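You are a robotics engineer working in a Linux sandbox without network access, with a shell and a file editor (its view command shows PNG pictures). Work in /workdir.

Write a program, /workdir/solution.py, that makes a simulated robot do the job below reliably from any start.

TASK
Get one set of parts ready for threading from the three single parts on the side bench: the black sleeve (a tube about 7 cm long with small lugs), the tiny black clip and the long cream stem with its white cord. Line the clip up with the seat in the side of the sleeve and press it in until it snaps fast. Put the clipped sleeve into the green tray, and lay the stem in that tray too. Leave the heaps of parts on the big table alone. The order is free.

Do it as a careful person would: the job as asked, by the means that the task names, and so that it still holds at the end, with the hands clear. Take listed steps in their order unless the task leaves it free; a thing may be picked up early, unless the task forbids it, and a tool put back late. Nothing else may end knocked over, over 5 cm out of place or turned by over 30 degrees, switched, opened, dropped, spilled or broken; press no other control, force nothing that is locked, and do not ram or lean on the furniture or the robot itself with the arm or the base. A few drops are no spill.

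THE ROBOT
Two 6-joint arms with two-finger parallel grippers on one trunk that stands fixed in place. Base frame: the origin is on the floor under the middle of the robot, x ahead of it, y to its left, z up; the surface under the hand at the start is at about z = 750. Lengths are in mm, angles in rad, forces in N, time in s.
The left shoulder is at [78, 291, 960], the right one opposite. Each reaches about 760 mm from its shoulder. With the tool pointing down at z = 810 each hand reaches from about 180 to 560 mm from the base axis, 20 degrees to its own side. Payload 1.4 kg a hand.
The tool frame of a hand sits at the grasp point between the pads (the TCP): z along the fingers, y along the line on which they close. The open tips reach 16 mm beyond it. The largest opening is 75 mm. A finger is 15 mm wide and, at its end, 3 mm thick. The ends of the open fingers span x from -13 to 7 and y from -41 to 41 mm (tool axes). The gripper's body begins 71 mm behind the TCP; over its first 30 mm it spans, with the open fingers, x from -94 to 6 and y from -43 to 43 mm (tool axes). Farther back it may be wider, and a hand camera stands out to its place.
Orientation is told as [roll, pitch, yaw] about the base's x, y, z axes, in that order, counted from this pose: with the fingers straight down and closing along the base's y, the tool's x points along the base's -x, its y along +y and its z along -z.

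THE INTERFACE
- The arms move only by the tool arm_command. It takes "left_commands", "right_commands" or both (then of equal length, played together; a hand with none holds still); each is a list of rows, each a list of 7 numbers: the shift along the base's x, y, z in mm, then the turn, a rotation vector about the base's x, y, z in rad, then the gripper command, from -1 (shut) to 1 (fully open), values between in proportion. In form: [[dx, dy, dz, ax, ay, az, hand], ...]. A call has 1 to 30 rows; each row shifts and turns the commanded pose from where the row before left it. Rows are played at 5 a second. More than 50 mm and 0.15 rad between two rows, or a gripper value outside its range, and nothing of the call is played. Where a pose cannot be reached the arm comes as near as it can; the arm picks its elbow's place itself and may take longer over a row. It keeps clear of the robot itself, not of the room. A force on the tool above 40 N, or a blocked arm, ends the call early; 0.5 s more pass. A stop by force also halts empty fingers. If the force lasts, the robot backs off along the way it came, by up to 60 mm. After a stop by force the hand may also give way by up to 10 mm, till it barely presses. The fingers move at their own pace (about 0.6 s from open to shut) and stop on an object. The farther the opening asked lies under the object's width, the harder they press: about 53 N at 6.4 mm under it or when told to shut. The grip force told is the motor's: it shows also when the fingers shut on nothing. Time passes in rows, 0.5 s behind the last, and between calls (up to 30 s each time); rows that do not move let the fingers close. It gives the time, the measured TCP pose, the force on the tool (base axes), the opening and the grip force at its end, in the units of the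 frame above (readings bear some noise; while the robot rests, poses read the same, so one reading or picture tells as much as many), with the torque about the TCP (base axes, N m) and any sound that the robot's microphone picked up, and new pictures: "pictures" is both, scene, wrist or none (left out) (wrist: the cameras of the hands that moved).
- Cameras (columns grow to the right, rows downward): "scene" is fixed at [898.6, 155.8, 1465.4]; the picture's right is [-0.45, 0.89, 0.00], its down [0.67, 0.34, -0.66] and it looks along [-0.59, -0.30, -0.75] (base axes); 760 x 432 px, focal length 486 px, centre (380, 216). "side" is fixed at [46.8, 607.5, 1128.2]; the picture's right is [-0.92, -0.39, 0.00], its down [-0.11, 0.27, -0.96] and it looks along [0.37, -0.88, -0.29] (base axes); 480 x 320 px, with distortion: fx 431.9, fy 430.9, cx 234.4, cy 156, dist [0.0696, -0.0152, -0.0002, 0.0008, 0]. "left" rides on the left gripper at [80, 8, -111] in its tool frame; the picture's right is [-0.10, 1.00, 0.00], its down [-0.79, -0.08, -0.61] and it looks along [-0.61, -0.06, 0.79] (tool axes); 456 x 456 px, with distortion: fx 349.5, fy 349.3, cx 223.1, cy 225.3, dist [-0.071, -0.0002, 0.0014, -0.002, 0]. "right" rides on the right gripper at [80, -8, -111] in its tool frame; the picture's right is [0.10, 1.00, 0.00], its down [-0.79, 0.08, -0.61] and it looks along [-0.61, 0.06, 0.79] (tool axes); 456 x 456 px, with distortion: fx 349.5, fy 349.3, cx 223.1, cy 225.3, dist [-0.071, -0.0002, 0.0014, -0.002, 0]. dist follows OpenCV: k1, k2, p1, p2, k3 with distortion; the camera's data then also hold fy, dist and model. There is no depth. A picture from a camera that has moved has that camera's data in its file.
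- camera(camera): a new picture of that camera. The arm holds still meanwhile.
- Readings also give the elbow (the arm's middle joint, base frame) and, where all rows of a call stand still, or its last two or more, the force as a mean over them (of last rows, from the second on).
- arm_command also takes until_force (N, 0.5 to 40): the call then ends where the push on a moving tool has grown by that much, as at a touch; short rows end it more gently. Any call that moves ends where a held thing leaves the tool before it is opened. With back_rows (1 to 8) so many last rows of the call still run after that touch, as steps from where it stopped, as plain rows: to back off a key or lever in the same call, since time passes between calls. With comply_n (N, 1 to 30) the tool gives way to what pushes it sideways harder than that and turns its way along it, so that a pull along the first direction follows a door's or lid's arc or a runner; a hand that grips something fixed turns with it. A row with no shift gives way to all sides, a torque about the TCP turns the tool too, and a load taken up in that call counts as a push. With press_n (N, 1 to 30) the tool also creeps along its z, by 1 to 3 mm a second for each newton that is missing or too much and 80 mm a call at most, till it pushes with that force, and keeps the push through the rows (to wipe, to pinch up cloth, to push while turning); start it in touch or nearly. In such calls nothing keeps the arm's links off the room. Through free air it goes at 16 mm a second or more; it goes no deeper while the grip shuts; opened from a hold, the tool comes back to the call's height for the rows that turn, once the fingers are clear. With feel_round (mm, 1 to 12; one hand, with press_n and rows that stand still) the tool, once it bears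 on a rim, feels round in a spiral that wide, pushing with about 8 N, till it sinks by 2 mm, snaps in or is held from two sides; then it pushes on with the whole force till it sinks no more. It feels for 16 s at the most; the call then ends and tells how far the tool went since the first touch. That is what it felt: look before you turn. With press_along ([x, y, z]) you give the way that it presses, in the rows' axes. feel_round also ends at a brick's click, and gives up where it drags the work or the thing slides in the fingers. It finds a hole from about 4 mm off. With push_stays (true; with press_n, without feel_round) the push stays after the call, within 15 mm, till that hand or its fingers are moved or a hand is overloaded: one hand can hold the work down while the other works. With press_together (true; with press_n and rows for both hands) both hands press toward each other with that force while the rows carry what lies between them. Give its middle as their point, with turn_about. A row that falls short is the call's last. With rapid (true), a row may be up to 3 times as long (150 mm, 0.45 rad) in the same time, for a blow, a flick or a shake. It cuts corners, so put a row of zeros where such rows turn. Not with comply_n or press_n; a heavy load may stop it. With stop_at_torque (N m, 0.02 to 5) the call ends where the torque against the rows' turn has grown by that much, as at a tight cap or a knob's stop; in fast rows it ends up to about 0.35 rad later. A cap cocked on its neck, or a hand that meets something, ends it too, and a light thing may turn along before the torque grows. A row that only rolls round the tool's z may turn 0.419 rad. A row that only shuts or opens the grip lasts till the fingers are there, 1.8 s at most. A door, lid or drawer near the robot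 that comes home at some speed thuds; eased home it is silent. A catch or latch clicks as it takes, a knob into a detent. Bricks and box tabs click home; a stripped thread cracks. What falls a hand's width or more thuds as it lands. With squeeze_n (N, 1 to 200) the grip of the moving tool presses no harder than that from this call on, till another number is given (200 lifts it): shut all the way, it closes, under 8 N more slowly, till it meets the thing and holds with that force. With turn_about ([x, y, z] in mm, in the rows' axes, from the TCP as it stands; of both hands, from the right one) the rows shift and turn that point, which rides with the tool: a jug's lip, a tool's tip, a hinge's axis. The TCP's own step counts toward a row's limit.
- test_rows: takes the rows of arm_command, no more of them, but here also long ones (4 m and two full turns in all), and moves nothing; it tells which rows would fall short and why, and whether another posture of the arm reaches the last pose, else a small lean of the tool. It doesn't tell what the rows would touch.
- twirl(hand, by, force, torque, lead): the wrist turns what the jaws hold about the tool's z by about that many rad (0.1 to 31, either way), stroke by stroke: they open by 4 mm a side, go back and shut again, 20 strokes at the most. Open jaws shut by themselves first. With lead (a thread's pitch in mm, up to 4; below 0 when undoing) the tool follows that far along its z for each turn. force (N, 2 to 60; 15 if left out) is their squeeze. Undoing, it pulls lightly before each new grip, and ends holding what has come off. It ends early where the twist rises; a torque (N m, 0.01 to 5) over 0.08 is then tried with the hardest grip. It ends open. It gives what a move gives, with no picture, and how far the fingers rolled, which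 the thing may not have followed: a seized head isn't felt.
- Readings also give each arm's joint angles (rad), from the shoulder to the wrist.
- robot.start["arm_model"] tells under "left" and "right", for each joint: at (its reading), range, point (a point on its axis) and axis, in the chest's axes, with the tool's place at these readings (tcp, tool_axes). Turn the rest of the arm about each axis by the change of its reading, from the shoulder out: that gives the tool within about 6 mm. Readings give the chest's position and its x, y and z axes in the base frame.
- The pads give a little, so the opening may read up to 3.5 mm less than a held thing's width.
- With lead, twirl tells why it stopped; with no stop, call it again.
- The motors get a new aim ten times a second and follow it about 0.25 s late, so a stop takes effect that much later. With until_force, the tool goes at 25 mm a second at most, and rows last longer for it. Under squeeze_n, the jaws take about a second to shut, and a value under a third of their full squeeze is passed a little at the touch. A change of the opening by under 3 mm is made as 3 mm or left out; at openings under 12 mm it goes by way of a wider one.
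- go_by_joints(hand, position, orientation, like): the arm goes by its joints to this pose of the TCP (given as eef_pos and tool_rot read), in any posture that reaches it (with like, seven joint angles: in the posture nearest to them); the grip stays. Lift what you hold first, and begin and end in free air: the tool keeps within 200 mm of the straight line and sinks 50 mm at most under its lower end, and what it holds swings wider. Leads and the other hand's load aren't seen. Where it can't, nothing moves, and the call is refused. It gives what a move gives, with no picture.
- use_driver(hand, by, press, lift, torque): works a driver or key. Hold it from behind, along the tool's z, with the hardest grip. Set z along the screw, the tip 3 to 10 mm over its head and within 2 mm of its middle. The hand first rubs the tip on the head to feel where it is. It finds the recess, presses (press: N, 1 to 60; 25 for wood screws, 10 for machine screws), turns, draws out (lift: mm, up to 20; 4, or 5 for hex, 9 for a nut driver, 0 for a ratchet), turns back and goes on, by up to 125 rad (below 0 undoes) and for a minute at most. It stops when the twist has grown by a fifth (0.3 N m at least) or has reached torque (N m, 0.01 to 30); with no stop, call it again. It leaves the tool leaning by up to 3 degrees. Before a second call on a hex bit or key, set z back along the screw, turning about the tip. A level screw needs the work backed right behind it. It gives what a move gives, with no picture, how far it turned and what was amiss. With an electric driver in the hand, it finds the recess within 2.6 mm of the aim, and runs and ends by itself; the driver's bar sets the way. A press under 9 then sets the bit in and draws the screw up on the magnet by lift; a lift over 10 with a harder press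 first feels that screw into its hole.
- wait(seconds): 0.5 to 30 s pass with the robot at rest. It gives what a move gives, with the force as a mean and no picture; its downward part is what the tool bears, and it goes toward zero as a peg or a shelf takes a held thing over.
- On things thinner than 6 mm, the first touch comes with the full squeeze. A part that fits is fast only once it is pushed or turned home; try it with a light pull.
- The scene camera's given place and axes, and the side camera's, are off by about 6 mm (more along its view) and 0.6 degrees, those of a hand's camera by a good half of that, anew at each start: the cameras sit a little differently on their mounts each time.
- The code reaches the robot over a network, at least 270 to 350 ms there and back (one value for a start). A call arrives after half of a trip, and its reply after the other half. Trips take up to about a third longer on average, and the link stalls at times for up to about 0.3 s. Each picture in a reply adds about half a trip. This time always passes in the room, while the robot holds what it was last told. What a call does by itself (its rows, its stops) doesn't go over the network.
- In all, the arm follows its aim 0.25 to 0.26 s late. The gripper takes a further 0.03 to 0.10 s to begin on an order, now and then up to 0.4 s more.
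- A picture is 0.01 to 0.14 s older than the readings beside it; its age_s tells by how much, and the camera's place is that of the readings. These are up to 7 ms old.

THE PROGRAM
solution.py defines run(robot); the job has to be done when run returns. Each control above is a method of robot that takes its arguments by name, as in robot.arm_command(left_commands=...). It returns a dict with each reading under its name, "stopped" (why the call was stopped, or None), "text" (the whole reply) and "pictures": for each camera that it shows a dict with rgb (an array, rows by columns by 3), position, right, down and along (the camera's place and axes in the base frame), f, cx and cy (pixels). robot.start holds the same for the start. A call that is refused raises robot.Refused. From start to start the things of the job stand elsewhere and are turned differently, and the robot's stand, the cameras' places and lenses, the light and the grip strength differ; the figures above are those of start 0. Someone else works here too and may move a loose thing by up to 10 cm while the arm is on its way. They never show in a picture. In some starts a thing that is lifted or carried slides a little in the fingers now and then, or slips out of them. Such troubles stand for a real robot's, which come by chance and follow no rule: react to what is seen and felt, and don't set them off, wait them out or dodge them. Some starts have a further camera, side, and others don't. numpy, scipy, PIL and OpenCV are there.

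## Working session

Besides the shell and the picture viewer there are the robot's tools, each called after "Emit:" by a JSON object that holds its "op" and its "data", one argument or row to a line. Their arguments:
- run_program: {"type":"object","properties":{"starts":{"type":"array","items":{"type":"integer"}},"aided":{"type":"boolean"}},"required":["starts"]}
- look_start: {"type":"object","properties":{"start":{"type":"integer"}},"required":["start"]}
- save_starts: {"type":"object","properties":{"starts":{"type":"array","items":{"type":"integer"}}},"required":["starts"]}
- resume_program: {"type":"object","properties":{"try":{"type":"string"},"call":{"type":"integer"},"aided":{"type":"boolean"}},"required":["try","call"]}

Start 0 reads:
clock: 0.0
left_eef_pos: [373.1, 122.4, 924.1]
left_tool_rot: [-0.007, 0.002, -0.005]
left_force: [0.0, 0.2, -0.3]
left_moment: [-0.01, -0.02, -0.01]
left_finger_gap: 75.0
left_finger_force: 0.0
left_joint angles: [0.459, 0.506, 0.0, 1.412, 1.223, 1.564, 0.454]
left_elbow: [193.0, 235.0, 1191.0]
right_eef_pos: [342.7, -194.5, 966.2]
right_tool_rot: [0.005, 0.002, 0.0]
right_force: [-0.4, -0.7, 0.0]
right_moment: [0.02, 0.01, 0.01]
right_finger_gap: 75.0
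right_finger_force: 0.0
right_joint angles: [0.309, 0.272, 0.0, 1.569, 1.299, 1.566, 0.309]
right_elbow: [147.0, -272.0, 1214.0]
chest position: [-0.1, -0.1, 960.0]
chest axes: [[1.0, 0.0, 0.0], [0.0, 1.0, 0.0], [0.0, 0.0, 1.0]]
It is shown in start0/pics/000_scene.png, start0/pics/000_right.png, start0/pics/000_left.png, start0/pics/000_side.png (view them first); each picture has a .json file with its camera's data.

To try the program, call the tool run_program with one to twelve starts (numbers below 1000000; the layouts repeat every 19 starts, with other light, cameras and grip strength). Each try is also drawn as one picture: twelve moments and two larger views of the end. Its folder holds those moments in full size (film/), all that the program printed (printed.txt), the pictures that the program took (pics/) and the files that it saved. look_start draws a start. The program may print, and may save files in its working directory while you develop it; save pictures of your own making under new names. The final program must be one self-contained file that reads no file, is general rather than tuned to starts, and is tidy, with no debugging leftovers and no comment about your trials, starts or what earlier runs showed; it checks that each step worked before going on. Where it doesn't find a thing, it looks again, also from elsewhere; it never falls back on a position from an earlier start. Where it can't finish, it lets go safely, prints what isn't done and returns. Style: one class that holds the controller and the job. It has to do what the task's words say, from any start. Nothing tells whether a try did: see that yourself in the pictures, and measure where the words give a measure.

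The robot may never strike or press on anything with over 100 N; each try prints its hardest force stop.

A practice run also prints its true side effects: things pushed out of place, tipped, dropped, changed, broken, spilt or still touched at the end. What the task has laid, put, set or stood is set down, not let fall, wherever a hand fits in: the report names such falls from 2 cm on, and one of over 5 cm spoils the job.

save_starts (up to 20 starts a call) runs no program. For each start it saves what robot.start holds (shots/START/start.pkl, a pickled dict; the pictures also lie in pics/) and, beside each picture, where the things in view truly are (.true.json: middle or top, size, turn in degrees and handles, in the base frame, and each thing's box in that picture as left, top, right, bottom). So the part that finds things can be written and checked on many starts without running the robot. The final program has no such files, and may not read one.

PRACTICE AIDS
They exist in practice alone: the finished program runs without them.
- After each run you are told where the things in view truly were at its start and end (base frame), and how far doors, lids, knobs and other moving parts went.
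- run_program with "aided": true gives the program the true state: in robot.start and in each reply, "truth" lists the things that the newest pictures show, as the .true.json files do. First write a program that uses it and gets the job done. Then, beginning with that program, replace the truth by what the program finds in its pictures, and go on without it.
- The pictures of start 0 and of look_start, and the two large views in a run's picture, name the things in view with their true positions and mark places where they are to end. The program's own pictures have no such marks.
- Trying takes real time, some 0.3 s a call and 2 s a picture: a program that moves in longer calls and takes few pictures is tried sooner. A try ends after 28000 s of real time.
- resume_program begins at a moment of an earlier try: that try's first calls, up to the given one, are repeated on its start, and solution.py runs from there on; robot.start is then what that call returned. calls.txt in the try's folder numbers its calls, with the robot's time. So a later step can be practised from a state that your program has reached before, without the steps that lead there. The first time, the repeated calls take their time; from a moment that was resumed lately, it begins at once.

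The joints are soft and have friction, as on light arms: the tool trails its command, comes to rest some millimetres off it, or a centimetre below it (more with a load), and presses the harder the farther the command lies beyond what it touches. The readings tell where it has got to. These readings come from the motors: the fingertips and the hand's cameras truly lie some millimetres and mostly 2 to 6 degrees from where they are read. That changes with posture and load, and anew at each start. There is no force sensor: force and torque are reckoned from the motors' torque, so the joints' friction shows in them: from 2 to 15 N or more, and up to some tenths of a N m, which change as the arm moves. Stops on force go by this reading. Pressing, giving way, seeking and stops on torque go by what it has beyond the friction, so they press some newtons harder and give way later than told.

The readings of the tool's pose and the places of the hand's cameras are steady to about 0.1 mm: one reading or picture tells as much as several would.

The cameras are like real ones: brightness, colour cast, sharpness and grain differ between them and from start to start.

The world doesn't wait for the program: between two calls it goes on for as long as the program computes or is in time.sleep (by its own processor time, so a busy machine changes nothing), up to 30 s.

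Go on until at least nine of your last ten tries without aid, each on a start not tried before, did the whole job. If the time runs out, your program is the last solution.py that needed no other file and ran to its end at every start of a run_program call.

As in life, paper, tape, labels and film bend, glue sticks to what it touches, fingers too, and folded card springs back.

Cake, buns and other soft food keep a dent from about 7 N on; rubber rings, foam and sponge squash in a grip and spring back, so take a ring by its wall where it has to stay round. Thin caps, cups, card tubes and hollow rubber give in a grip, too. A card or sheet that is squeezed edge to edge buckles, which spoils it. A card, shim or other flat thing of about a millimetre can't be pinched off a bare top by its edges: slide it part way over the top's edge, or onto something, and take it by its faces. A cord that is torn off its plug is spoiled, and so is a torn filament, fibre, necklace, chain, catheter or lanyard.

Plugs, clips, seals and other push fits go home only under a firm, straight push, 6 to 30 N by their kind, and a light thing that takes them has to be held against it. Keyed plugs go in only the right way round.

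```bash
cd /workdir; ls -laR . | head -100; nproc; free -g; python3 -c "import cv2, scipy, numpy; print(cv2.__version__, scipy.__version__, numpy.__version__)"; pip list 2>/dev/null
```

```text
.:
total 16
drwxr-xr-x  4 agent agent 4096 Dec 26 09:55 .
drwxr-xr-x 22 root  root  4096 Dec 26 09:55 ..
drwxr-xr-x  2 agent agent 4096 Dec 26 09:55 pics
drwxr-xr-x  3 agent agent 4096 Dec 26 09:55 start0

./pics:
total 8
drwxr-xr-x 2 agent agent 4096 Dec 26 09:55 .
drwxr-xr-x 4 agent agent 4096 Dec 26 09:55 ..

./start0:
total 12
drwxr-xr-x 3 agent agent 4096 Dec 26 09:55 .
drwxr-xr-x 4 agent agent 4096 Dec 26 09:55 ..
drwxr-xr-x 2 agent agent 4096 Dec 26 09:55 pics

./start0/pics:
total 1224
drwxr-xr-x 2 agent agent   4096 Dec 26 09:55 .
drwxr-xr-x 3 agent agent   4096 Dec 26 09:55 ..
-rw-r--r-- 1 agent agent    275 Jan  1  1970 000_left.json
-rw-r--r-- 1 agent agent 293966 Jan  1  1970 000_left.png
-rw-r--r-- 1 agent agent    274 Jan  1  1970 000_right.json
-rw-r--r-- 1 agent agent 249220 Jan  1  1970 000_right.png
-rw-r--r-- 1 agent agent    195 Jan  1  1970 000_scene.json
-rw-r--r-- 1 agent agent 451138 Jan  1  1970 000_scene.png
-rw-r--r-- 1 agent agent    273 Jan  1  1970 000_side.json
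-rw-r--r-- 1 agent agent 226305 Jan  1  1970 000_side.png
2
               total        used        free      shared  buff/cache   available
Mem:               3           0           3           0           0           3
Swap:              0           0           0
4.12.0 1.16.1 2.3.5
```

View /workdir/start0/pics/000_scene.png

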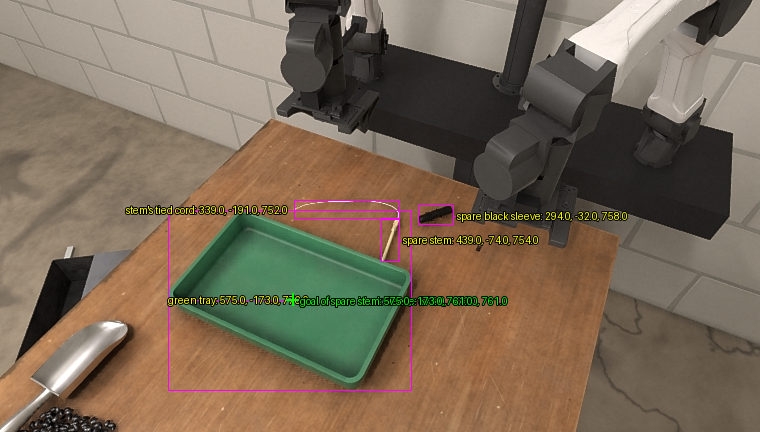

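View /workdir/start0/pics/000_right.png

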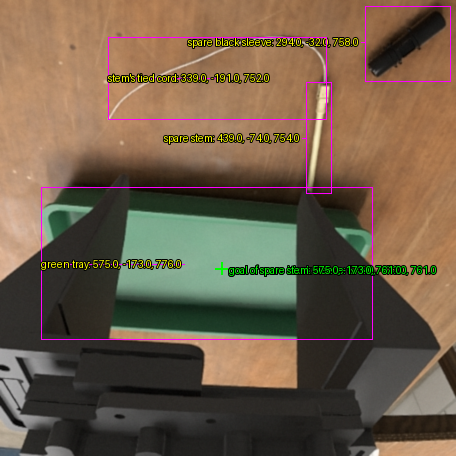

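View /workdir/start0/pics/000_left.png

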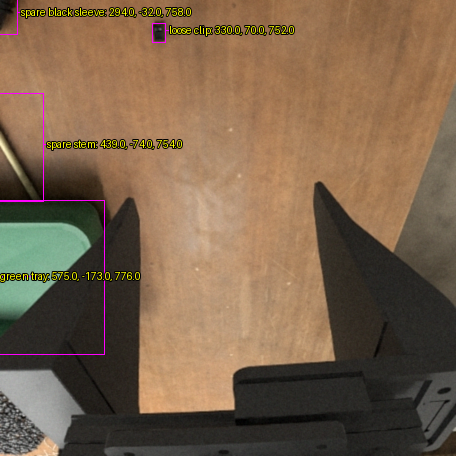

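View /workdir/start0/pics/000_side.png

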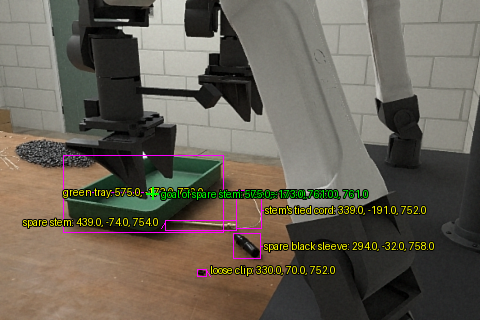

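Emit:
{"op": "save_starts", "data": {
  "starts": [0,1,2,3,4,5,6,7,8,9,10,11,12,13,14,15,16,17,18]
}}

```text
shots/0: start.pkl, pics/000_scene.true.json, pics/000_right.true.json, pics/000_left.true.json, pics/000_side.true.json
shots/1: start.pkl, pics/000_scene.true.json, pics/000_right.true.json, pics/000_left.true.json, pics/000_side.true.json
shots/2: start.pkl, pics/000_scene.true.json, pics/000_right.true.json, pics/000_left.true.json, pics/000_side.true.json
shots/3: start.pkl, pics/000_scene.true.json, pics/000_right.true.json, pics/000_left.true.json, pics/000_side.true.json
shots/4: start.pkl, pics/000_scene.true.json, pics/000_right.true.json, pics/000_left.true.json, pics/000_side.true.json
shots/5: start.pkl, pics/000_scene.true.json, pics/000_right.true.json, pics/000_left.true.json, pics/000_side.true.json
shots/6: start.pkl, pics/000_scene.true.json, pics/000_right.true.json, pics/000_left.true.json, pics/000_side.true.json
shots/7: start.pkl, pics/000_scene.true.json, pics/000_right.true.json, pics/000_left.true.json, pics/000_side.true.json
shots/8: start.pkl, pics/000_scene.true.json, pics/000_right.true.json, pics/000_left.true.json, pics/000_side.true.json
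shots/9: start.pkl, pics/000_scene.true.json, pics/000_right.true.json, pics/000_left.true.json, pics/000_side.true.json
shots/10: start.pkl, pics/000_scene.true.json, pics/000_right.true.json, pics/000_left.true.json, pics/000_side.true.json
shots/11: start.pkl, pics/000_scene.true.json, pics/000_right.true.json, pics/000_left.true.json, pics/000_side.true.json
shots/12: start.pkl, pics/000_scene.true.json, pics/000_right.true.json, pics/000_left.true.json, pics/000_side.true.json
shots/13: start.pkl, pics/000_scene.true.json, pics/000_right.true.json, pics/000_left.true.json, pics/000_side.true.json
shots/14: start.pkl, pics/000_scene.true.json, pics/000_right.true.json, pics/000_left.true.json, pics/000_side.true.json
shots/15: start.pkl, pics/000_scene.true.json, pics/000_right.true.json, pics/000_left.true.json, pics/000_side.true.json
shots/16: start.pkl, pics/000_scene.true.json, pics/000_right.true.json, pics/000_left.true.json, pics/000_side.true.json
shots/17: start.pkl, pics/000_scene.true.json, pics/000_right.true.json, pics/000_left.true.json, pics/000_side.true.json
shots/18: start.pkl, pics/000_scene.true.json, pics/000_right.true.json, pics/000_left.true.json, pics/000_side.true.json
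```

```bash
cd /workdir; cat start0/pics/*.json; ls -R shots | head -40
```

```text
{"position": [293.0, 131.8, 1035.1], "right": [0.1041, 0.9946, -0.0071], "down": [0.7879, -0.0782, 0.6108], "along": [0.607, -0.0693, -0.7917], "f": 349.5, "cx": 223.1, "cy": 225.3, "fy": 349.3, "dist": [-0.071, -0.0002, 0.0014, -0.002, 0], "model": "radial", "age_s": 0.025}{"position": [262.3, -203.5, 1077.2], "right": [-0.096, 0.9953, 0.0068], "down": [0.7879, 0.0718, 0.6115], "along": [0.6081, 0.0641, -0.7912], "f": 349.5, "cx": 223.1, "cy": 225.3, "fy": 349.3, "dist": [-0.071, -0.0002, 0.0014, -0.002, 0], "model": "radial", "age_s": 0.048}{"position": [898.6, 155.8, 1465.4], "right": [-0.4485, 0.8938, 0.0], "down": [0.6691, 0.3358, -0.663], "along": [-0.5926, -0.2973, -0.7486], "f": 486.0, "cx": 380.0, "cy": 216.0, "age_s": 0.081}{"position": [46.8, 607.5, 1128.2], "right": [-0.9229, -0.385, 0.0], "down": [-0.1118, 0.268, -0.9569], "along": [0.3684, -0.8832, -0.2904], "f": 431.9, "cx": 234.4, "cy": 156.0, "fy": 430.9, "dist": [0.0696, -0.0152, -0.0002, 0.0008, 0], "model": "radial", "age_s": 0.088}shots:
0
1
10
11
12
13
14
15
16
17
18
2
3
4
5
6
7
8
9

shots/0:
pics
start.pkl

shots/0/pics:
000_left.json
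000_left.png
000_left.true.json
000_right.json
000_right.png
000_right.true.json
000_scene.json
000_scene.png
000_scene.true.json
000_side.json
000_side.png
000_side.true.json

shots/1:
```

```bash
cd /workdir; cat shots/0/pics/*.true.json; echo; python3 -c "
import pickle,pprint
d=pickle.load(open('shots/0/start.pkl','rb'))
for k,v in d.items():
    if k=='pictures':
        for c,p in v.items(): print(c,{a:(b if a!='rgb' else b.shape) for a,b in p.items()})
    else: print(k,':',v)
"
```

```text
{"time_s": 0.0, "things": [{"name": "spare black sleeve", "centre": [294.0, -32.0, 758.0], "size": [68.0, 23.0, 17.0], "yaw": -39.0, "tilt": 0, "foot_top_z": [750.0, 767.0], "box": [-17, -12, 17, 34]}, {"name": "green tray", "centre": [575.0, -173.0, 776.0], "size": [200.0, 340.0, 45.0], "yaw": 2.0, "tilt": 1, "foot_top_z": [750.0, 803.0], "box": [-23, 200, 104, 354]}, {"name": "spare stem", "centre": [439.0, -74.0, 754.0], "size": [203.0, 12.0, 8.0], "yaw": 10.0, "tilt": 90, "foot_top_z": [747.0, 762.0], "box": [-23, 93, 43, 201]}, {"name": "loose clip", "centre": [330.0, 70.0, 752.0], "size": [12.0, 8.0, 5.0], "yaw": 180.0, "tilt": 0, "foot_top_z": [750.0, 755.0], "box": [152, 23, 165, 42]}, {"name": "stem's tied cord", "centre": [339.0, -191.0, 752.0], "corners": [[339.0, -92.0, 756.0], [311.0, -109.0, 754.0], [402.0, -289.0, 751.0], [402.0, -289.0, 751.0]], "top_z": 756.0}]}{"time_s": 0.0, "things": [{"name": "spare black sleeve", "centre": [294.0, -32.0, 758.0], "size": [68.0, 23.0, 17.0], "yaw": -39.0, "tilt": 0, "foot_top_z": [750.0, 767.0], "box": [365, 6, 450, 81]}, {"name": "green tray", "centre": [575.0, -173.0, 776.0], "size": [200.0, 340.0, 45.0], "yaw": 2.0, "tilt": 1, "foot_top_z": [750.0, 803.0], "box": [41, 187, 372, 339]}, {"name": "spare stem", "centre": [439.0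, -74.0, 754.0], "size": [203.0, 12.0, 8.0], "yaw": 10.0, "tilt": 90, "foot_top_z": [747.0, 762.0], "box": [306, 82, 331, 193]}, {"name": "loose clip", "centre": [330.0, 70.0, 752.0], "size": [12.0, 8.0, 5.0], "yaw": 180.0, "tilt": 0, "foot_top_z": [750.0, 755.0]}, {"name": "stem's tied cord", "centre": [339.0, -191.0, 752.0], "corners": [[339.0, -92.0, 756.0], [311.0, -109.0, 754.0], [402.0, -289.0, 751.0], [402.0, -289.0, 751.0]], "top_z": 756.0, "box": [108, 37, 326, 119]}]}{"time_s": 0.0, "things": [{"name": "spare black sleeve", "centre": [294.0, -32.0, 758.0], "size": [68.0, 23.0, 17.0], "yaw": -39.0, "tilt": 0, "foot_top_z": [750.0, 767.0], "box": [418, 205, 453, 224]}, {"name": "green tray", "centre": [575.0, -173.0, 776.0], "size": [200.0, 340.0, 45.0], "yaw": 2.0, "tilt": 1, "foot_top_z": [750.0, 803.0], "box": [168, 210, 411, 390]}, {"name": "spare stem", "centre": [439.0, -74.0, 754.0], "size": [203.0, 12.0, 8.0], "yaw": 10.0, "tilt": 90, "foot_top_z": [747.0, 762.0], "box": [381, 219, 399, 261]}, {"name": "loose clip", "centre": [330.0, 70.0, 752.0], "size": [12.0, 8.0, 5.0], "yaw": 180.0, "tilt": 0, "foot_top_z": [750.0, 755.0]}, {"name": "stem's tied cord", "centre": [339.0, -191.0, 752.0], "corners": [[339.0, -92.0, 756.0], [311.0, -109.0, 754.0], [402.0, -289.0, 751.0], [402.0, -289.0, 751.0]], "top_z": 756.0, "box": [294, 200, 399, 218]}]}{"time_s": 0.0, "things": [{"name": "spare black sleeve", "centre": [294.0, -32.0, 758.0], "size": [68.0, 23.0, 17.0], "yaw": -39.0, "tilt": 0, "foot_top_z": [750.0, 767.0], "box": [233, 233, 260, 258]}, {"name": "green tray", "centre": [575.0, -173.0, 776.0], "size": [200.0, 340.0, 45.0], "yaw": 2.0, "tilt": 1, "foot_top_z": [750.0, 803.0], "box": [63, 155, 223, 232]}, {"name": "spare stem", "centre": [439.0, -74.0, 754.0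], "size": [203.0, 12.0, 8.0], "yaw": 10.0, "tilt": 90, "foot_top_z": [747.0, 762.0], "box": [165, 220, 236, 230]}, {"name": "loose clip", "centre": [330.0, 70.0, 752.0], "size": [12.0, 8.0, 5.0], "yaw": 180.0, "tilt": 0, "foot_top_z": [750.0, 755.0], "box": [197, 269, 206, 276]}, {"name": "stem's tied cord", "centre": [339.0, -191.0, 752.0], "corners": [[339.0, -92.0, 756.0], [311.0, -109.0, 754.0], [402.0, -289.0, 751.0], [402.0, -289.0, 751.0]], "top_z": 756.0, "box": [236, 190, 261, 228]}]}
stopped : None
text : clock: 0.0
left_eef_pos: [373.1, 122.4, 924.1]
left_tool_rot: [-0.007, 0.002, -0.005]
left_force: [0.0, 0.2, -0.3]
left_moment: [-0.01, -0.02, -0.01]
left_finger_gap: 75.0
left_finger_force: 0.0
left_joint angles: [0.459, 0.506, 0.0, 1.412, 1.223, 1.564, 0.454]
left_elbow: [193.0, 235.0, 1191.0]
right_eef_pos: [342.7, -194.5, 966.2]
right_tool_rot: [0.005, 0.002, 0.0]
right_force: [-0.4, -0.7, 0.0]
right_moment: [0.02, 0.01, 0.01]
right_finger_gap: 75.0
right_finger_force: 0.0
right_joint angles: [0.309, 0.272, 0.0, 1.569, 1.299, 1.566, 0.309]
right_elbow: [147.0, -272.0, 1214.0]
chest position: [-0.1, -0.1, 960.0]
chest axes: [[1.0, 0.0, 0.0], [0.0, 1.0, 0.0], [0.0, 0.0, 1.0]]
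clock : 0.0
left_eef_pos : [373.1, 122.4, 924.1]
left_tool_rot : [-0.007, 0.002, -0.005]
left_force : [0.0, 0.2, -0.3]
left_moment : [-0.01, -0.02, -0.01]
left_finger_gap : 75.0
left_finger_force : 0.0
left_joint angles : [0.459, 0.506, 0.0, 1.412, 1.223, 1.564, 0.454]
left_elbow : [193.0, 235.0, 1191.0]
right_eef_pos : [342.7, -194.5, 966.2]
right_tool_rot : [0.005, 0.002, 0.0]
right_force : [-0.4, -0.7, 0.0]
right_moment : [0.02, 0.01, 0.01]
right_finger_gap : 75.0
right_finger_force : 0.0
right_joint angles : [0.309, 0.272, 0.0, 1.569, 1.299, 1.566, 0.309]
right_elbow : [147.0, -272.0, 1214.0]
chest position : [-0.1, -0.1, 960.0]
chest axes : [[1.0, 0.0, 0.0], [0.0, 1.0, 0.0], [0.0, 0.0, 1.0]]
scene {'position': array([ 898.6,  155.8, 1465.4]), 'right': array([-0.4485,  0.8938,  0.    ]), 'down': array([ 0.6691,  0.3358, -0.663 ]), 'along': array([-0.5926, -0.2973, -0.7486]), 'f': 486.0, 'cx': 380.0, 'cy': 216.0, 'age_s': 0.081, 'rgb': (432, 760, 3)}
right {'position': array([ 262.3, -203.5, 1077.2]), 'right': array([-0.096 ,  0.9953,  0.0068]), 'down': array([0.7879, 0.0718, 0.6115]), 'along': array([ 0.6081,  0.0641, -0.7912]), 'f': 349.5, 'cx': 223.1, 'cy': 225.3, 'fy': 349.3, 'dist': array([-0.071 , -0.0002,  0.0014, -0.002 ,  0.    ]), 'model': 'radial', 'age_s': 0.048, 'rgb': (456, 456, 3)}
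left {'position': array([ 293. ,  131.8, 1035.1]), 'right': array([ 0.1041,  0.9946, -0.0071]), 'down': array([ 0.7879, -0.0782,  0.6108]), 'along': array([ 0.607 , -0.0693, -0.7917]), 'f': 349.5, 'cx': 223.1, 'cy': 225.3, 'fy': 349.3, 'dist': array([-0.071 , -0.0002,  0.0014, -0.002 ,  0.    ]), 'model': 'radial', 'age_s': 0.025, 'rgb': (456, 456, 3)}
side {'position': array([  46.8,  607.5, 1128.2]), 'right': array([-0.9229, -0.385 ,  0.    ]), 'down': array([-0.1118,  0.268 , -0.9569]), 'along': array([ 0.3684, -0.8832, -0.2904]), 'f': 431.9, 'cx': 234.4, 'cy': 156.0, 'fy': 430.9, 'dist': array([ 0.0696, -0.0152, -0.0002,  0.0008,  0.    ]), 'model': 'radial', 'age_s': 0.088, 'rgb': (320, 480, 3)}
arm_model : {'left': {'at': [0.45867, 0.50527, 0.0, 1.41215, 1.2226, 1.56312, 0.45326], 'range': [[-2.58309, 3.01942], [-1.53589, 2.05949], [0.0, 0.0], [0.03491, 3.05433], [-1.53589, 1.53589], [0.03491, 3.10669], [-2.05949, 2.05949]], 'point': [[60.0, 300.0, -40.9], [77.9, 291.1, 0.0], [77.9, 291.1, 0.0], [192.5, 234.5, 231.0], [417.4, 123.5, 204.2], [452.9, 106.0, 130.2], [417.4, 123.2, 94.9]], 'axis': [[0.0, 0.0, -1.0], [0.4428, 0.8966, 0.0], [0.0, 0.0, 0.0], [0.4428, 0.8966, 0.0], [0.4428, 0.8966, 0.0], [0.8966, -0.4428, 0.0015], [0.0021, 0.0076, 1.0]], 'slides': [False, False, False, False, False, False, False], 'tcp': [373.2, 122.4, -36.0], 'tool_axes': [[-1.0, 0.0054, 0.0021], [0.0054, 1.0, -0.0076], [-0.0021, -0.0076, -1.0]]}, 'right': {'at': [0.30945, 0.27279, 0.0, 1.56888, 1.29922, 1.56486, 0.30945], 'range': [[-2.58309, 3.01942], [-1.53589, 2.05949], [0.0, 0.0], [0.03491, 3.05433], [-1.53589, 1.53589], [0.03491, 3.10669], [-2.05949, 2.05949]], 'point': [[60.0, -300.0, -40.9], [79.0, -293.9, 0.0], [79.0, -293.9, 0.0], [146.8, -272.2, 254.2], [386.9, -195.5, 246.5],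 [424.6, -183.4, 172.5], [386.9, -195.3, 137.2]], 'axis': [[0.0, 0.0, 1.0], [-0.3045, 0.9525, 0.0], [0.0, 0.0, 0.0], [-0.3045, 0.9525, 0.0], [-0.3045, 0.9525, 0.0], [-0.9525, -0.3045, -0.0006], [-0.0012, 0.0058, -1.0]], 'slides': [False, False, False, False, False, False, False], 'tcp': [342.8, -194.5, 6.3], 'tool_axes': [[-1.0, 0.0, 0.0012], [0.0, 1.0, 0.0058], [-0.0012, 0.0058, -1.0]]}}
```

```bash
cd /workdir; python3 -c "
import json,glob
for s in range(19):
    seen={}
    for f in glob.glob(f'shots/{s}/pics/*.true.json'):
        d=json.load(open(f))
        th=d if isinstance(d,list) else d.get('things',d)
        for t in th: seen[t['name']]=t
    print(s)
    for n,t in seen.items(): print('   ',{k:v for k,v in t.items() if k!='box'})
" | head -150
```

```text
0
    {'name': 'spare black sleeve', 'centre': [294.0, -32.0, 758.0], 'size': [68.0, 23.0, 17.0], 'yaw': -39.0, 'tilt': 0, 'foot_top_z': [750.0, 767.0]}
    {'name': 'green tray', 'centre': [575.0, -173.0, 776.0], 'size': [200.0, 340.0, 45.0], 'yaw': 2.0, 'tilt': 1, 'foot_top_z': [750.0, 803.0]}
    {'name': 'spare stem', 'centre': [439.0, -74.0, 754.0], 'size': [203.0, 12.0, 8.0], 'yaw': 10.0, 'tilt': 90, 'foot_top_z': [747.0, 762.0]}
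    {'name': 'loose clip', 'centre': [330.0, 70.0, 752.0], 'size': [12.0, 8.0, 5.0], 'yaw': 180.0, 'tilt': 0, 'foot_top_z': [750.0, 755.0]}
    {'name': "stem's tied cord", 'centre': [339.0, -191.0, 752.0], 'corners': [[339.0, -92.0, 756.0], [311.0, -109.0, 754.0], [402.0, -289.0, 751.0], [402.0, -289.0, 751.0]], 'top_z': 756.0}
1
    {'name': 'spare black sleeve', 'centre': [269.0, 5.0, 758.0], 'size': [68.0, 23.0, 17.0], 'yaw': 11.0, 'tilt': 0, 'foot_top_z': [750.0, 767.0]}
    {'name': 'green tray', 'centre': [525.0, -173.0, 776.0], 'size': [200.0, 340.0, 45.0], 'yaw': 2.0, 'tilt': 1, 'foot_top_z': [750.0, 803.0]}
    {'name': 'spare stem', 'centre': [389.0, -74.0, 754.0], 'size': [203.0, 12.0, 8.0], 'yaw': 10.0, 'tilt': 90, 'foot_top_z': [747.0, 762.0]}
    {'name': 'loose clip', 'centre': [280.0, 70.0, 752.0], 'size': [12.0, 8.0, 5.0], 'yaw': 180.0, 'tilt': 0, 'foot_top_z': [750.0, 755.0]}
    {'name': "stem's tied cord", 'centre': [289.0, -191.0, 752.0], 'corners': [[289.0, -92.0, 756.0], [261.0, -109.0, 754.0], [352.0, -289.0, 751.0], [352.0, -289.0, 751.0]], 'top_z': 756.0}
2
    {'name': 'spare black sleeve', 'centre': [418.0, 144.0, 758.0], 'size': [68.0, 23.0, 17.0], 'yaw': -70.0, 'tilt': 0, 'foot_top_z': [750.0, 767.0]}
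    {'name': 'green tray', 'centre': [525.0, -123.0, 776.0], 'size': [200.0, 340.0, 45.0], 'yaw': 2.0, 'tilt': 1, 'foot_top_z': [750.0, 803.0]}
    {'name': 'spare stem', 'centre': [389.0, -24.0, 754.0], 'size': [203.0, 12.0, 8.0], 'yaw': 10.0, 'tilt': 90, 'foot_top_z': [747.0, 762.0]}
    {'name': "stem's tied cord", 'centre': [289.0, -141.0, 752.0], 'corners': [[289.0, -42.0, 756.0], [261.0, -59.0, 754.0], [352.0, -239.0, 751.0], [352.0, -239.0, 751.0]], 'top_z': 756.0}
    {'name': 'loose clip', 'centre': [280.0, 120.0, 752.0], 'size': [12.0, 8.0, 5.0], 'yaw': 180.0, 'tilt': 0, 'foot_top_z': [750.0, 755.0]}
3
    {'name': 'spare black sleeve', 'centre': [334.0, 154.0, 758.0], 'size': [68.0, 23.0, 17.0], 'yaw': 30.0, 'tilt': 0, 'foot_top_z': [750.0, 767.0]}
    {'name': 'green tray', 'centre': [525.0, -123.0, 776.0], 'size': [200.0, 340.0, 45.0], 'yaw': 2.0, 'tilt': 1, 'foot_top_z': [750.0, 803.0]}
    {'name': 'spare stem', 'centre': [389.0, -24.0, 754.0], 'size': [203.0, 12.0, 8.0], 'yaw': 10.0, 'tilt': 90, 'foot_top_z': [747.0, 762.0]}
    {'name': 'loose clip', 'centre': [280.0, 120.0, 752.0], 'size': [12.0, 8.0, 5.0], 'yaw': 180.0, 'tilt': 0, 'foot_top_z': [750.0, 755.0]}
    {'name': "stem's tied cord", 'centre': [289.0, -141.0, 752.0], 'corners': [[289.0, -42.0, 756.0], [261.0, -59.0, 754.0], [352.0, -239.0, 751.0], [352.0, -239.0, 751.0]], 'top_z': 756.0}
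4
    {'name': 'spare black sleeve', 'centre': [432.0, 133.0, 758.0], 'size': [68.0, 23.0, 17.0], 'yaw': 14.0, 'tilt': 0, 'foot_top_z': [750.0, 767.0]}
    {'name': 'green tray', 'centre': [575.0, -123.0, 776.0], 'size': [200.0, 340.0, 45.0], 'yaw': 2.0, 'tilt': 1, 'foot_top_z': [750.0, 803.0]}
    {'name': 'spare stem', 'centre': [439.0, -24.0, 754.0], 'size': [203.0, 12.0, 8.0], 'yaw': 10.0, 'tilt': 90, 'foot_top_z': [747.0, 762.0]}
    {'name': "stem's tied cord", 'centre': [339.0, -141.0, 752.0], 'corners': [[339.0, -42.0, 756.0], [311.0, -59.0, 754.0], [402.0, -239.0, 751.0], [402.0, -239.0, 751.0]], 'top_z': 756.0}
    {'name': 'loose clip', 'centre': [330.0, 120.0, 752.0], 'size': [12.0, 8.0, 5.0], 'yaw': 180.0, 'tilt': 0, 'foot_top_z': [750.0, 755.0]}
5
    {'name': 'spare black sleeve', 'centre': [394.0, 142.0, 758.0], 'size': [68.0, 23.0, 17.0], 'yaw': -62.0, 'tilt': 0, 'foot_top_z': [750.0, 767.0]}
    {'name': 'green tray', 'centre': [525.0, -173.0, 776.0], 'size': [200.0, 340.0, 45.0], 'yaw': 2.0, 'tilt': 1, 'foot_top_z': [750.0, 803.0]}
    {'name': 'spare stem', 'centre': [389.0, -74.0, 754.0], 'size': [203.0, 12.0, 8.0], 'yaw': 10.0, 'tilt': 90, 'foot_top_z': [747.0, 762.0]}
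    {'name': "stem's tied cord", 'centre': [289.0, -191.0, 752.0], 'corners': [[289.0, -92.0, 756.0], [261.0, -109.0, 754.0], [352.0, -289.0, 751.0], [352.0, -289.0, 751.0]], 'top_z': 756.0}
    {'name': 'loose clip', 'centre': [280.0, 70.0, 752.0], 'size': [12.0, 8.0, 5.0], 'yaw': 180.0, 'tilt': 0, 'foot_top_z': [750.0, 755.0]}
6
    {'name': 'spare black sleeve', 'centre': [256.0, -53.0, 758.0], 'size': [68.0, 23.0, 17.0], 'yaw': 83.0, 'tilt': 0, 'foot_top_z': [750.0, 767.0]}
    {'name': 'green tray', 'centre': [520.0, -176.0, 776.0], 'size': [200.0, 340.0, 45.0], 'yaw': 3.0, 'tilt': 1, 'foot_top_z': [750.0, 802.0]}
    {'name': 'spare stem', 'centre': [383.0, -76.0, 754.0], 'size': [203.0, 12.0, 8.0], 'yaw': 7.0, 'tilt': 0, 'foot_top_z': [749.0, 758.0]}
    {'name': 'loose clip', 'centre': [280.0, 70.0, 752.0], 'size': [12.0, 8.0, 5.0], 'yaw': 180.0, 'tilt': 0, 'foot_top_z': [750.0, 755.0]}
    {'name': "stem's tied cord", 'centre': [245.0, -162.0, 760.0], 'corners': [[282.0, -88.0, 754.0], [167.0, -206.0, 751.0], [200.0, -209.0, 751.0], [282.0, -88.0, 754.0]], 'top_z': 782.0}
7
    {'name': 'spare black sleeve', 'centre': [367.0, -20.0, 758.0], 'size': [68.0, 23.0, 17.0], 'yaw': -142.0, 'tilt': 0, 'foot_top_z': [750.0, 767.0]}
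    {'name': 'green tray', 'centre': [623.0, 125.0, 776.0], 'size': [200.0, 340.0, 45.0], 'yaw': 92.0, 'tilt': 1, 'foot_top_z': [750.0, 803.0]}
    {'name': 'spare stem', 'centre': [524.0, -11.0, 754.0], 'size': [203.0, 12.0, 8.0], 'yaw': 100.0, 'tilt': 90, 'foot_top_z': [747.0, 762.0]}
    {'name': 'loose clip', 'centre': [380.0, -120.0, 752.0], 'size': [12.0, 8.0, 5.0], 'yaw': -90.0, 'tilt': 0, 'foot_top_z': [750.0, 755.0]}
    {'name': "stem's tied cord", 'centre': [641.0, -111.0, 752.0], 'corners': [[542.0, -111.0, 756.0], [559.0, -139.0, 754.0], [739.0, -48.0, 751.0], [739.0, -48.0, 751.0]], 'top_z': 756.0}
8
    {'name': 'spare black sleeve', 'centre': [400.0, 204.0, 758.0], 'size': [68.0, 23.0, 17.0], 'yaw': 168.0, 'tilt': 0, 'foot_top_z': [750.0, 767.0]}
    {'name': 'green tray', 'centre': [575.0, -73.0, 776.0], 'size': [200.0, 340.0, 45.0], 'yaw': 2.0, 'tilt': 1, 'foot_top_z': [750.0, 803.0]}
    {'name': 'spare stem', 'centre': [439.0, 26.0, 754.0], 'size': [203.0, 12.0, 8.0], 'yaw': 10.0, 'tilt': 90, 'foot_top_z': [747.0, 762.0]}
    {'name': 'loose clip', 'centre': [330.0, 170.0, 752.0], 'size': [12.0, 8.0, 5.0], 'yaw': 180.0, 'tilt': 0, 'foot_top_z': [750.0, 755.0]}
    {'name': "stem's tied cord", 'centre': [339.0, -91.0, 752.0], 'corners': [[339.0, 8.0, 756.0], [311.0, -9.0, 754.0], [402.0, -189.0, 751.0], [402.0, -189.0, 751.0]], 'top_z': 756.0}
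9
    {'name': 'spare black sleeve', 'centre': [288.0, -89.0, 758.0], 'size': [68.0, 23.0, 17.0], 'yaw': -64.0, 'tilt': 0, 'foot_top_z': [750.0, 767.0]}
    {'name': 'green tray', 'centre': [575.0, -223.0, 776.0], 'size': [200.0, 340.0, 45.0], 'yaw': 2.0, 'tilt': 1, 'foot_top_z': [750.0, 803.0]}
    {'name': 'spare stem', 'centre': [439.0, -124.0, 754.0], 'size': [203.0, 12.0, 8.0], 'yaw': 10.0, 'tilt': 90, 'foot_top_z': [747.0, 762.0]}
    {'name': 'loose clip', 'centre': [330.0, 20.0, 752.0], 'size': [12.0, 8.0, 5.0], 'yaw': 180.0, 'tilt': 0, 'foot_top_z': [750.0, 755.0]}
    {'name': "stem's tied cord", 'centre': [339.0, -241.0, 752.0], 'corners': [[339.0, -142.0, 756.0], [311.0, -159.0, 754.0], [402.0, -339.0, 751.0], [402.0, -339.0, 751.0]], 'top_z': 756.0}
10
    {'name': 'spare black sleeve', 'centre': [265.0, -5.0, 758.0], 'size': [68.0, 23.0, 17.0], 'yaw': 52.0, 'tilt': 0, 'foot_top_z': [750.0, 767.0]}
    {'name': 'green tray', 'centre': [525.0, -173.0, 776.0], 'size': [200.0, 340.0, 45.0], 'yaw': 2.0, 'tilt': 1, 'foot_top_z': [750.0, 803.0]}
    {'name': 'spare stem', 'centre': [389.0, -74.0, 754.0], 'size': [203.0, 12.0, 8.0], 'yaw': 10.0, 'tilt': 90, 'foot_top_z': [747.0, 762.0]}
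    {'name': 'loose clip', 'centre': [280.0, 70.0, 752.0], 'size': [12.0, 8.0, 5.0], 'yaw': 180.0, 'tilt': 0, 'foot_top_z': [750.0, 755.0]}
    {'name': "stem's tied cord", 'centre': [289.0, -191.0, 752.0], 'corners': [[289.0, -92.0, 756.0], [261.0, -109.0, 754.0], [352.0, -289.0, 751.0], [352.0, -289.0, 751.0]], 'top_z': 756.0}
11
    {'name': 'spare black sleeve', 'centre': [382.0, -16.0, 758.0], 'size': [68.0, 23.0, 17.0], 'yaw': 28.0, 'tilt': 0, 'foot_top_z': [750.0, 767.0]}
    {'name': 'green tray', 'centre': [623.0, 126.0, 776.0], 'size': [200.0, 340.0, 45.0], 'yaw': 92.0, 'tilt': 1, 'foot_top_z': [750.0, 803.0]}
    {'name': 'spare stem', 'centre': [524.0, -11.0, 754.0], 'size': [203.0, 12.0, 8.0], 'yaw': 100.0, 'tilt': 90, 'foot_top_z': [747.0, 762.0]}
    {'name': 'loose clip', 'centre': [380.0, -120.0, 752.0], 'size': [12.0, 8.0, 5.0], 'yaw': -90.0, 'tilt': 0, 'foot_top_z': [750.0, 755.0]}
    {'name': "stem's tied cord", 'centre': [641.0, -110.0, 752.0], 'corners': [[542.0, -111.0, 756.0], [559.0, -139.0, 754.0], [739.0, -48.0, 751.0], [739.0, -48.0, 751.0]], 'top_z': 756.0}
12
    {'name': 'spare black sleeve', 'centre': [420.0, 150.0, 758.0], 'size': [68.0, 23.0, 17.0], 'yaw': 7.0, 'tilt': 0, 'foot_top_z': [750.0, 767.0]}
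    {'name': 'green tray', 'centre': [575.0, -73.0, 776.0], 'size': [200.0, 340.0, 45.0], 'yaw': 2.0, 'tilt': 1, 'foot_top_z': [750.0, 803.0]}
    {'name': 'spare stem', 'centre': [439.0, 26.0, 754.0], 'size': [203.0, 12.0, 8.0], 'yaw': 10.0, 'tilt': 90, 'foot_top_z': [747.0, 762.0]}
    {'name': 'loose clip', 'centre': [330.0, 170.0, 752.0], 'size': [12.0, 8.0, 5.0], 'yaw': 180.0, 'tilt': 0, 'foot_top_z': [750.0, 755.0]}
    {'name': "stem's tied cord", 'centre': [339.0, -91.0, 752.0], 'corners': [[339.0, 8.0, 756.0], [311.0, -9.0, 754.0], [402.0, -189.0, 751.0], [402.0, -189.0, 751.0]], 'top_z': 756.0}
13
    {'name': 'spare black sleeve', 'centre': [384.0, 51.0, 758.0], 'size': [68.0, 23.0, 17.0], 'yaw': -85.0, 'tilt': 0, 'foot_top_z': [750.0, 767.0]}
    {'name': 'green tray', 'centre': [525.0, -173.0, 776.0], 'size': [200.0, 340.0, 45.0], 'yaw': 2.0, 'tilt': 1, 'foot_top_z': [750.0, 803.0]}
    {'name': 'spare stem', 'centre': [389.0, -74.0, 754.0], 'size': [203.0, 12.0, 8.0], 'yaw': 10.0, 'tilt': 90, 'foot_top_z': [747.0, 762.0]}
    {'name': 'loose clip', 'centre': [280.0, 70.0, 752.0], 'size': [12.0, 8.0, 5.0], 'yaw': 180.0, 'tilt': 0, 'foot_top_z': [750.0, 755.0]}
    {'name': "stem's tied cord", 'centre': [289.0, -191.0, 752.0], 'corners': [[289.0, -92.0, 756.0], [261.0, -109.0, 754.0], [352.0, -289.0, 751.0], [352.0, -289.0, 751.0]], 'top_z': 756.0}
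14
    {'name': 'spare black sleeve', 'centre': [332.0, 80.0, 758.0], 'size': [68.0, 23.0, 17.0], 'yaw': -102.0, 'tilt': 0, 'foot_top_z': [750.0, 767.0]}
    {'name': 'green tray', 'centre': [525.0, -173.0, 776.0], 'size': [200.0, 340.0, 45.0], 'yaw': 2.0, 'tilt': 1, 'foot_top_z': [750.0, 803.0]}
    {'name': 'spare stem', 'centre': [389.0, -74.0, 754.0], 'size': [203.0, 12.0, 8.0], 'yaw': 10.0, 'tilt': 90, 'foot_top_z': [747.0, 762.0]}
    {'name': "stem's tied cord", 'centre': [289.0, -191.0, 752.0], 'corners': [[289.0, -92.0, 756.0], [261.0, -109.0, 754.0], [352.0, -289.0, 751.0], [352.0, -289.0, 751.0]], 'top_z': 756.0}
    {'name': 'loose clip', 'centre': [280.0, 70.0, 752.0], 'size': [12.0, 8.0, 5.0], 'yaw': 180.0, 'tilt': 0, 'foot_top_z': [750.0, 755.0]}
15
    {'name': 'spare black sleeve', 'centre': [439.0, 100.0, 758.0], 'size': [68.0, 23.0, 17.0], 'yaw': 50.0, 'tilt': 0, 'foot_top_z': [750.0, 767.0]}
    {'name': 'green tray', 'centre': [525.0, -123.0, 776.0], 'size': [200.0, 340.0, 45.0], 'yaw': 2.0, 'tilt': 1, 'foot_top_z': [750.0, 803.0]}
    {'name': 'spare stem', 'centre': [389.0, -24.0, 754.0], 'size': [203.0, 12.0, 8.0], 'yaw': 10.0, 'tilt': 90, 'foot_top_z': [747.0, 762.0]}
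    {'name': "stem's tied cord", 'centre': [289.0, -141.0, 752.0], 'corners': [[289.0, -42.0, 756.0], [261.0, -59.0, 754.0], [352.0, -239.0, 751.0], [352.0, -239.0, 751.0]], 'top_z': 756.0}
    {'name': 'loose clip', 'centre': [280.0, 120.0, 752.0], 'size': [12.0, 8.0, 5.0], 'yaw': 180.0, 'tilt': 0, 'foot_top_z': [750.0, 755.0]}
16
    {'name': 'spare black sleeve', 'centre': [365.0, 0.0, 758.0], 'size': [68.0, 23.0, 17.0], 'yaw': -71.0, 'tilt': 0, 'foot_top_z': [750.0, 767.0]}
    {'name': 'green tray', 'centre': [623.0, 125.0, 776.0], 'size': [200.0, 340.0, 45.0], 'yaw': 92.0, 'tilt': 1, 'foot_top_z': [750.0, 803.0]}
    {'name': 'spare stem', 'centre': [524.0, -11.0, 754.0], 'size': [203.0, 12.0, 8.0], 'yaw': 100.0, 'tilt': 90, 'foot_top_z': [747.0, 762.0]}
    {'name': 'loose clip', 'centre': [380.0, -120.0, 752.0], 'size': [12.0, 8.0, 5.0], 'yaw': -90.0, 'tilt': 0, 'foot_top_z': [750.0, 755.0]}
    {'name': "stem's tied cord", 'centre': [641.0, -111.0, 752.0], 'corners': [[542.0, -111.0, 756.0], [559.0, -139.0, 754.0], [739.0, -48.0, 751.0], [739.0, -48.0, 751.0]], 'top_z': 756.0}
17
    {'name': 'spare black sleeve', 'centre': [316.0, -96.0, 758.0], 'size': [68.0, 23.0, 17.0], 'yaw': 17.0, 'tilt': 0, 'foot_top_z': [750.0, 767.0]}
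    {'name': 'green tray', 'centre': [623.0, 125.0, 776.0], 'size': [200.0, 340.0, 45.0], 'yaw': 92.0, 'tilt': 1, 'foot_top_z': [750.0, 803.0]}
    {'name': 'spare stem', 'centre': [524.0, -11.0, 754.0], 'size': [203.0, 12.0, 8.0], 'yaw': 100.0, 'tilt': 90, 'foot_top_z': [747.0, 762.0]}
    {'name': 'loose clip', 'centre': [380.0, -120.0, 752.0], 'size': [12.0, 8.0, 5.0], 'yaw': -90.0, 'tilt': 0, 'foot_top_z': [750.0, 755.0]}
    {'name': "stem's tied cord", 'centre': [641.0, -111.0, 752.0], 'corners': [[542.0, -111.0, 756.0], [559.0, -139.0, 754.0], [739.0, -48.0, 751.0], [739.0, -48.0, 751.0]], 'top_z': 756.0}
18
    {'name': 'spare black sleeve', 'centre': [427.0, 92.0, 758.0], 'size': [68.0, 23.0, 17.0], 'yaw': -139.0, 'tilt': 0, 'foot_top_z': [750.0, 767.0]}
    {'name': 'green tray', 'centre': [525.0, -173.0, 776.0], 'size': [200.0, 340.0, 45.0], 'yaw': 2.0, 'tilt': 1, 'foot_top_z': [750.0, 803.0]}
    {'name': 'spare stem', 'centre': [389.0, -74.0, 754.0], 'size': [203.0, 12.0, 8.0], 'yaw': 10.0, 'tilt': 90, 'foot_top_z': [747.0, 762.0]}
    {'name': "stem's tied cord", 'centre': [289.0, -191.0, 752.0], 'corners': [[289.0, -92.0, 756.0], [261.0, -109.0, 754.0], [352.0, -289.0, 751.0], [352.0, -289.0, 751.0]], 'top_z': 756.0}
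    {'name': 'loose clip', 'centre': [280.0, 70.0, 752.0], 'size': [12.0, 8.0, 5.0], 'yaw': 180.0, 'tilt': 0, 'foot_top_z': [750.0, 755.0]}
```

```bash
cd /workdir; mkdir -p v; cat > mont.py <<'EOF'
import cv2, numpy as np, sys
def mont(files, out, cols=3, scale=1.0, labels=None):
    ims=[cv2.imread(f) if isinstance(f,str) else f for f in files]
    ims=[cv2.resize(i,None,fx=scale,fy=scale,interpolation=cv2.INTER_CUBIC if scale>1 else cv2.INTER_AREA) for i in ims]
    h=max(i.shape[0] for i in ims); w=max(i.shape[1] for i in ims)
    rows=(len(ims)+cols-1)//cols
    M=np.zeros((rows*h,cols*w,3),np.uint8)
    for k,i in enumerate(ims):
        i=i.copy()
        if labels: cv2.putText(i,str(labels[k]),(3,14),0,0.5,(0,255,255),1)
        M[(k//cols)*h:(k//cols)*h+i.shape[0],(k%cols)*w:(k%cols)*w+i.shape[1]]=i
    cv2.imwrite(out,M)
EOF
python3 -c "
from mont import *
mont([f'shots/{s}/pics/000_scene.png' for s in range(0,9)],'v/a.png',3,0.85,list(range(9)))
mont([f'shots/{s}/pics/000_scene.png' for s in range(9,19)],'v/b.png',3,0.85,list(range(9,19)))
"
```

```text
(no output)
```

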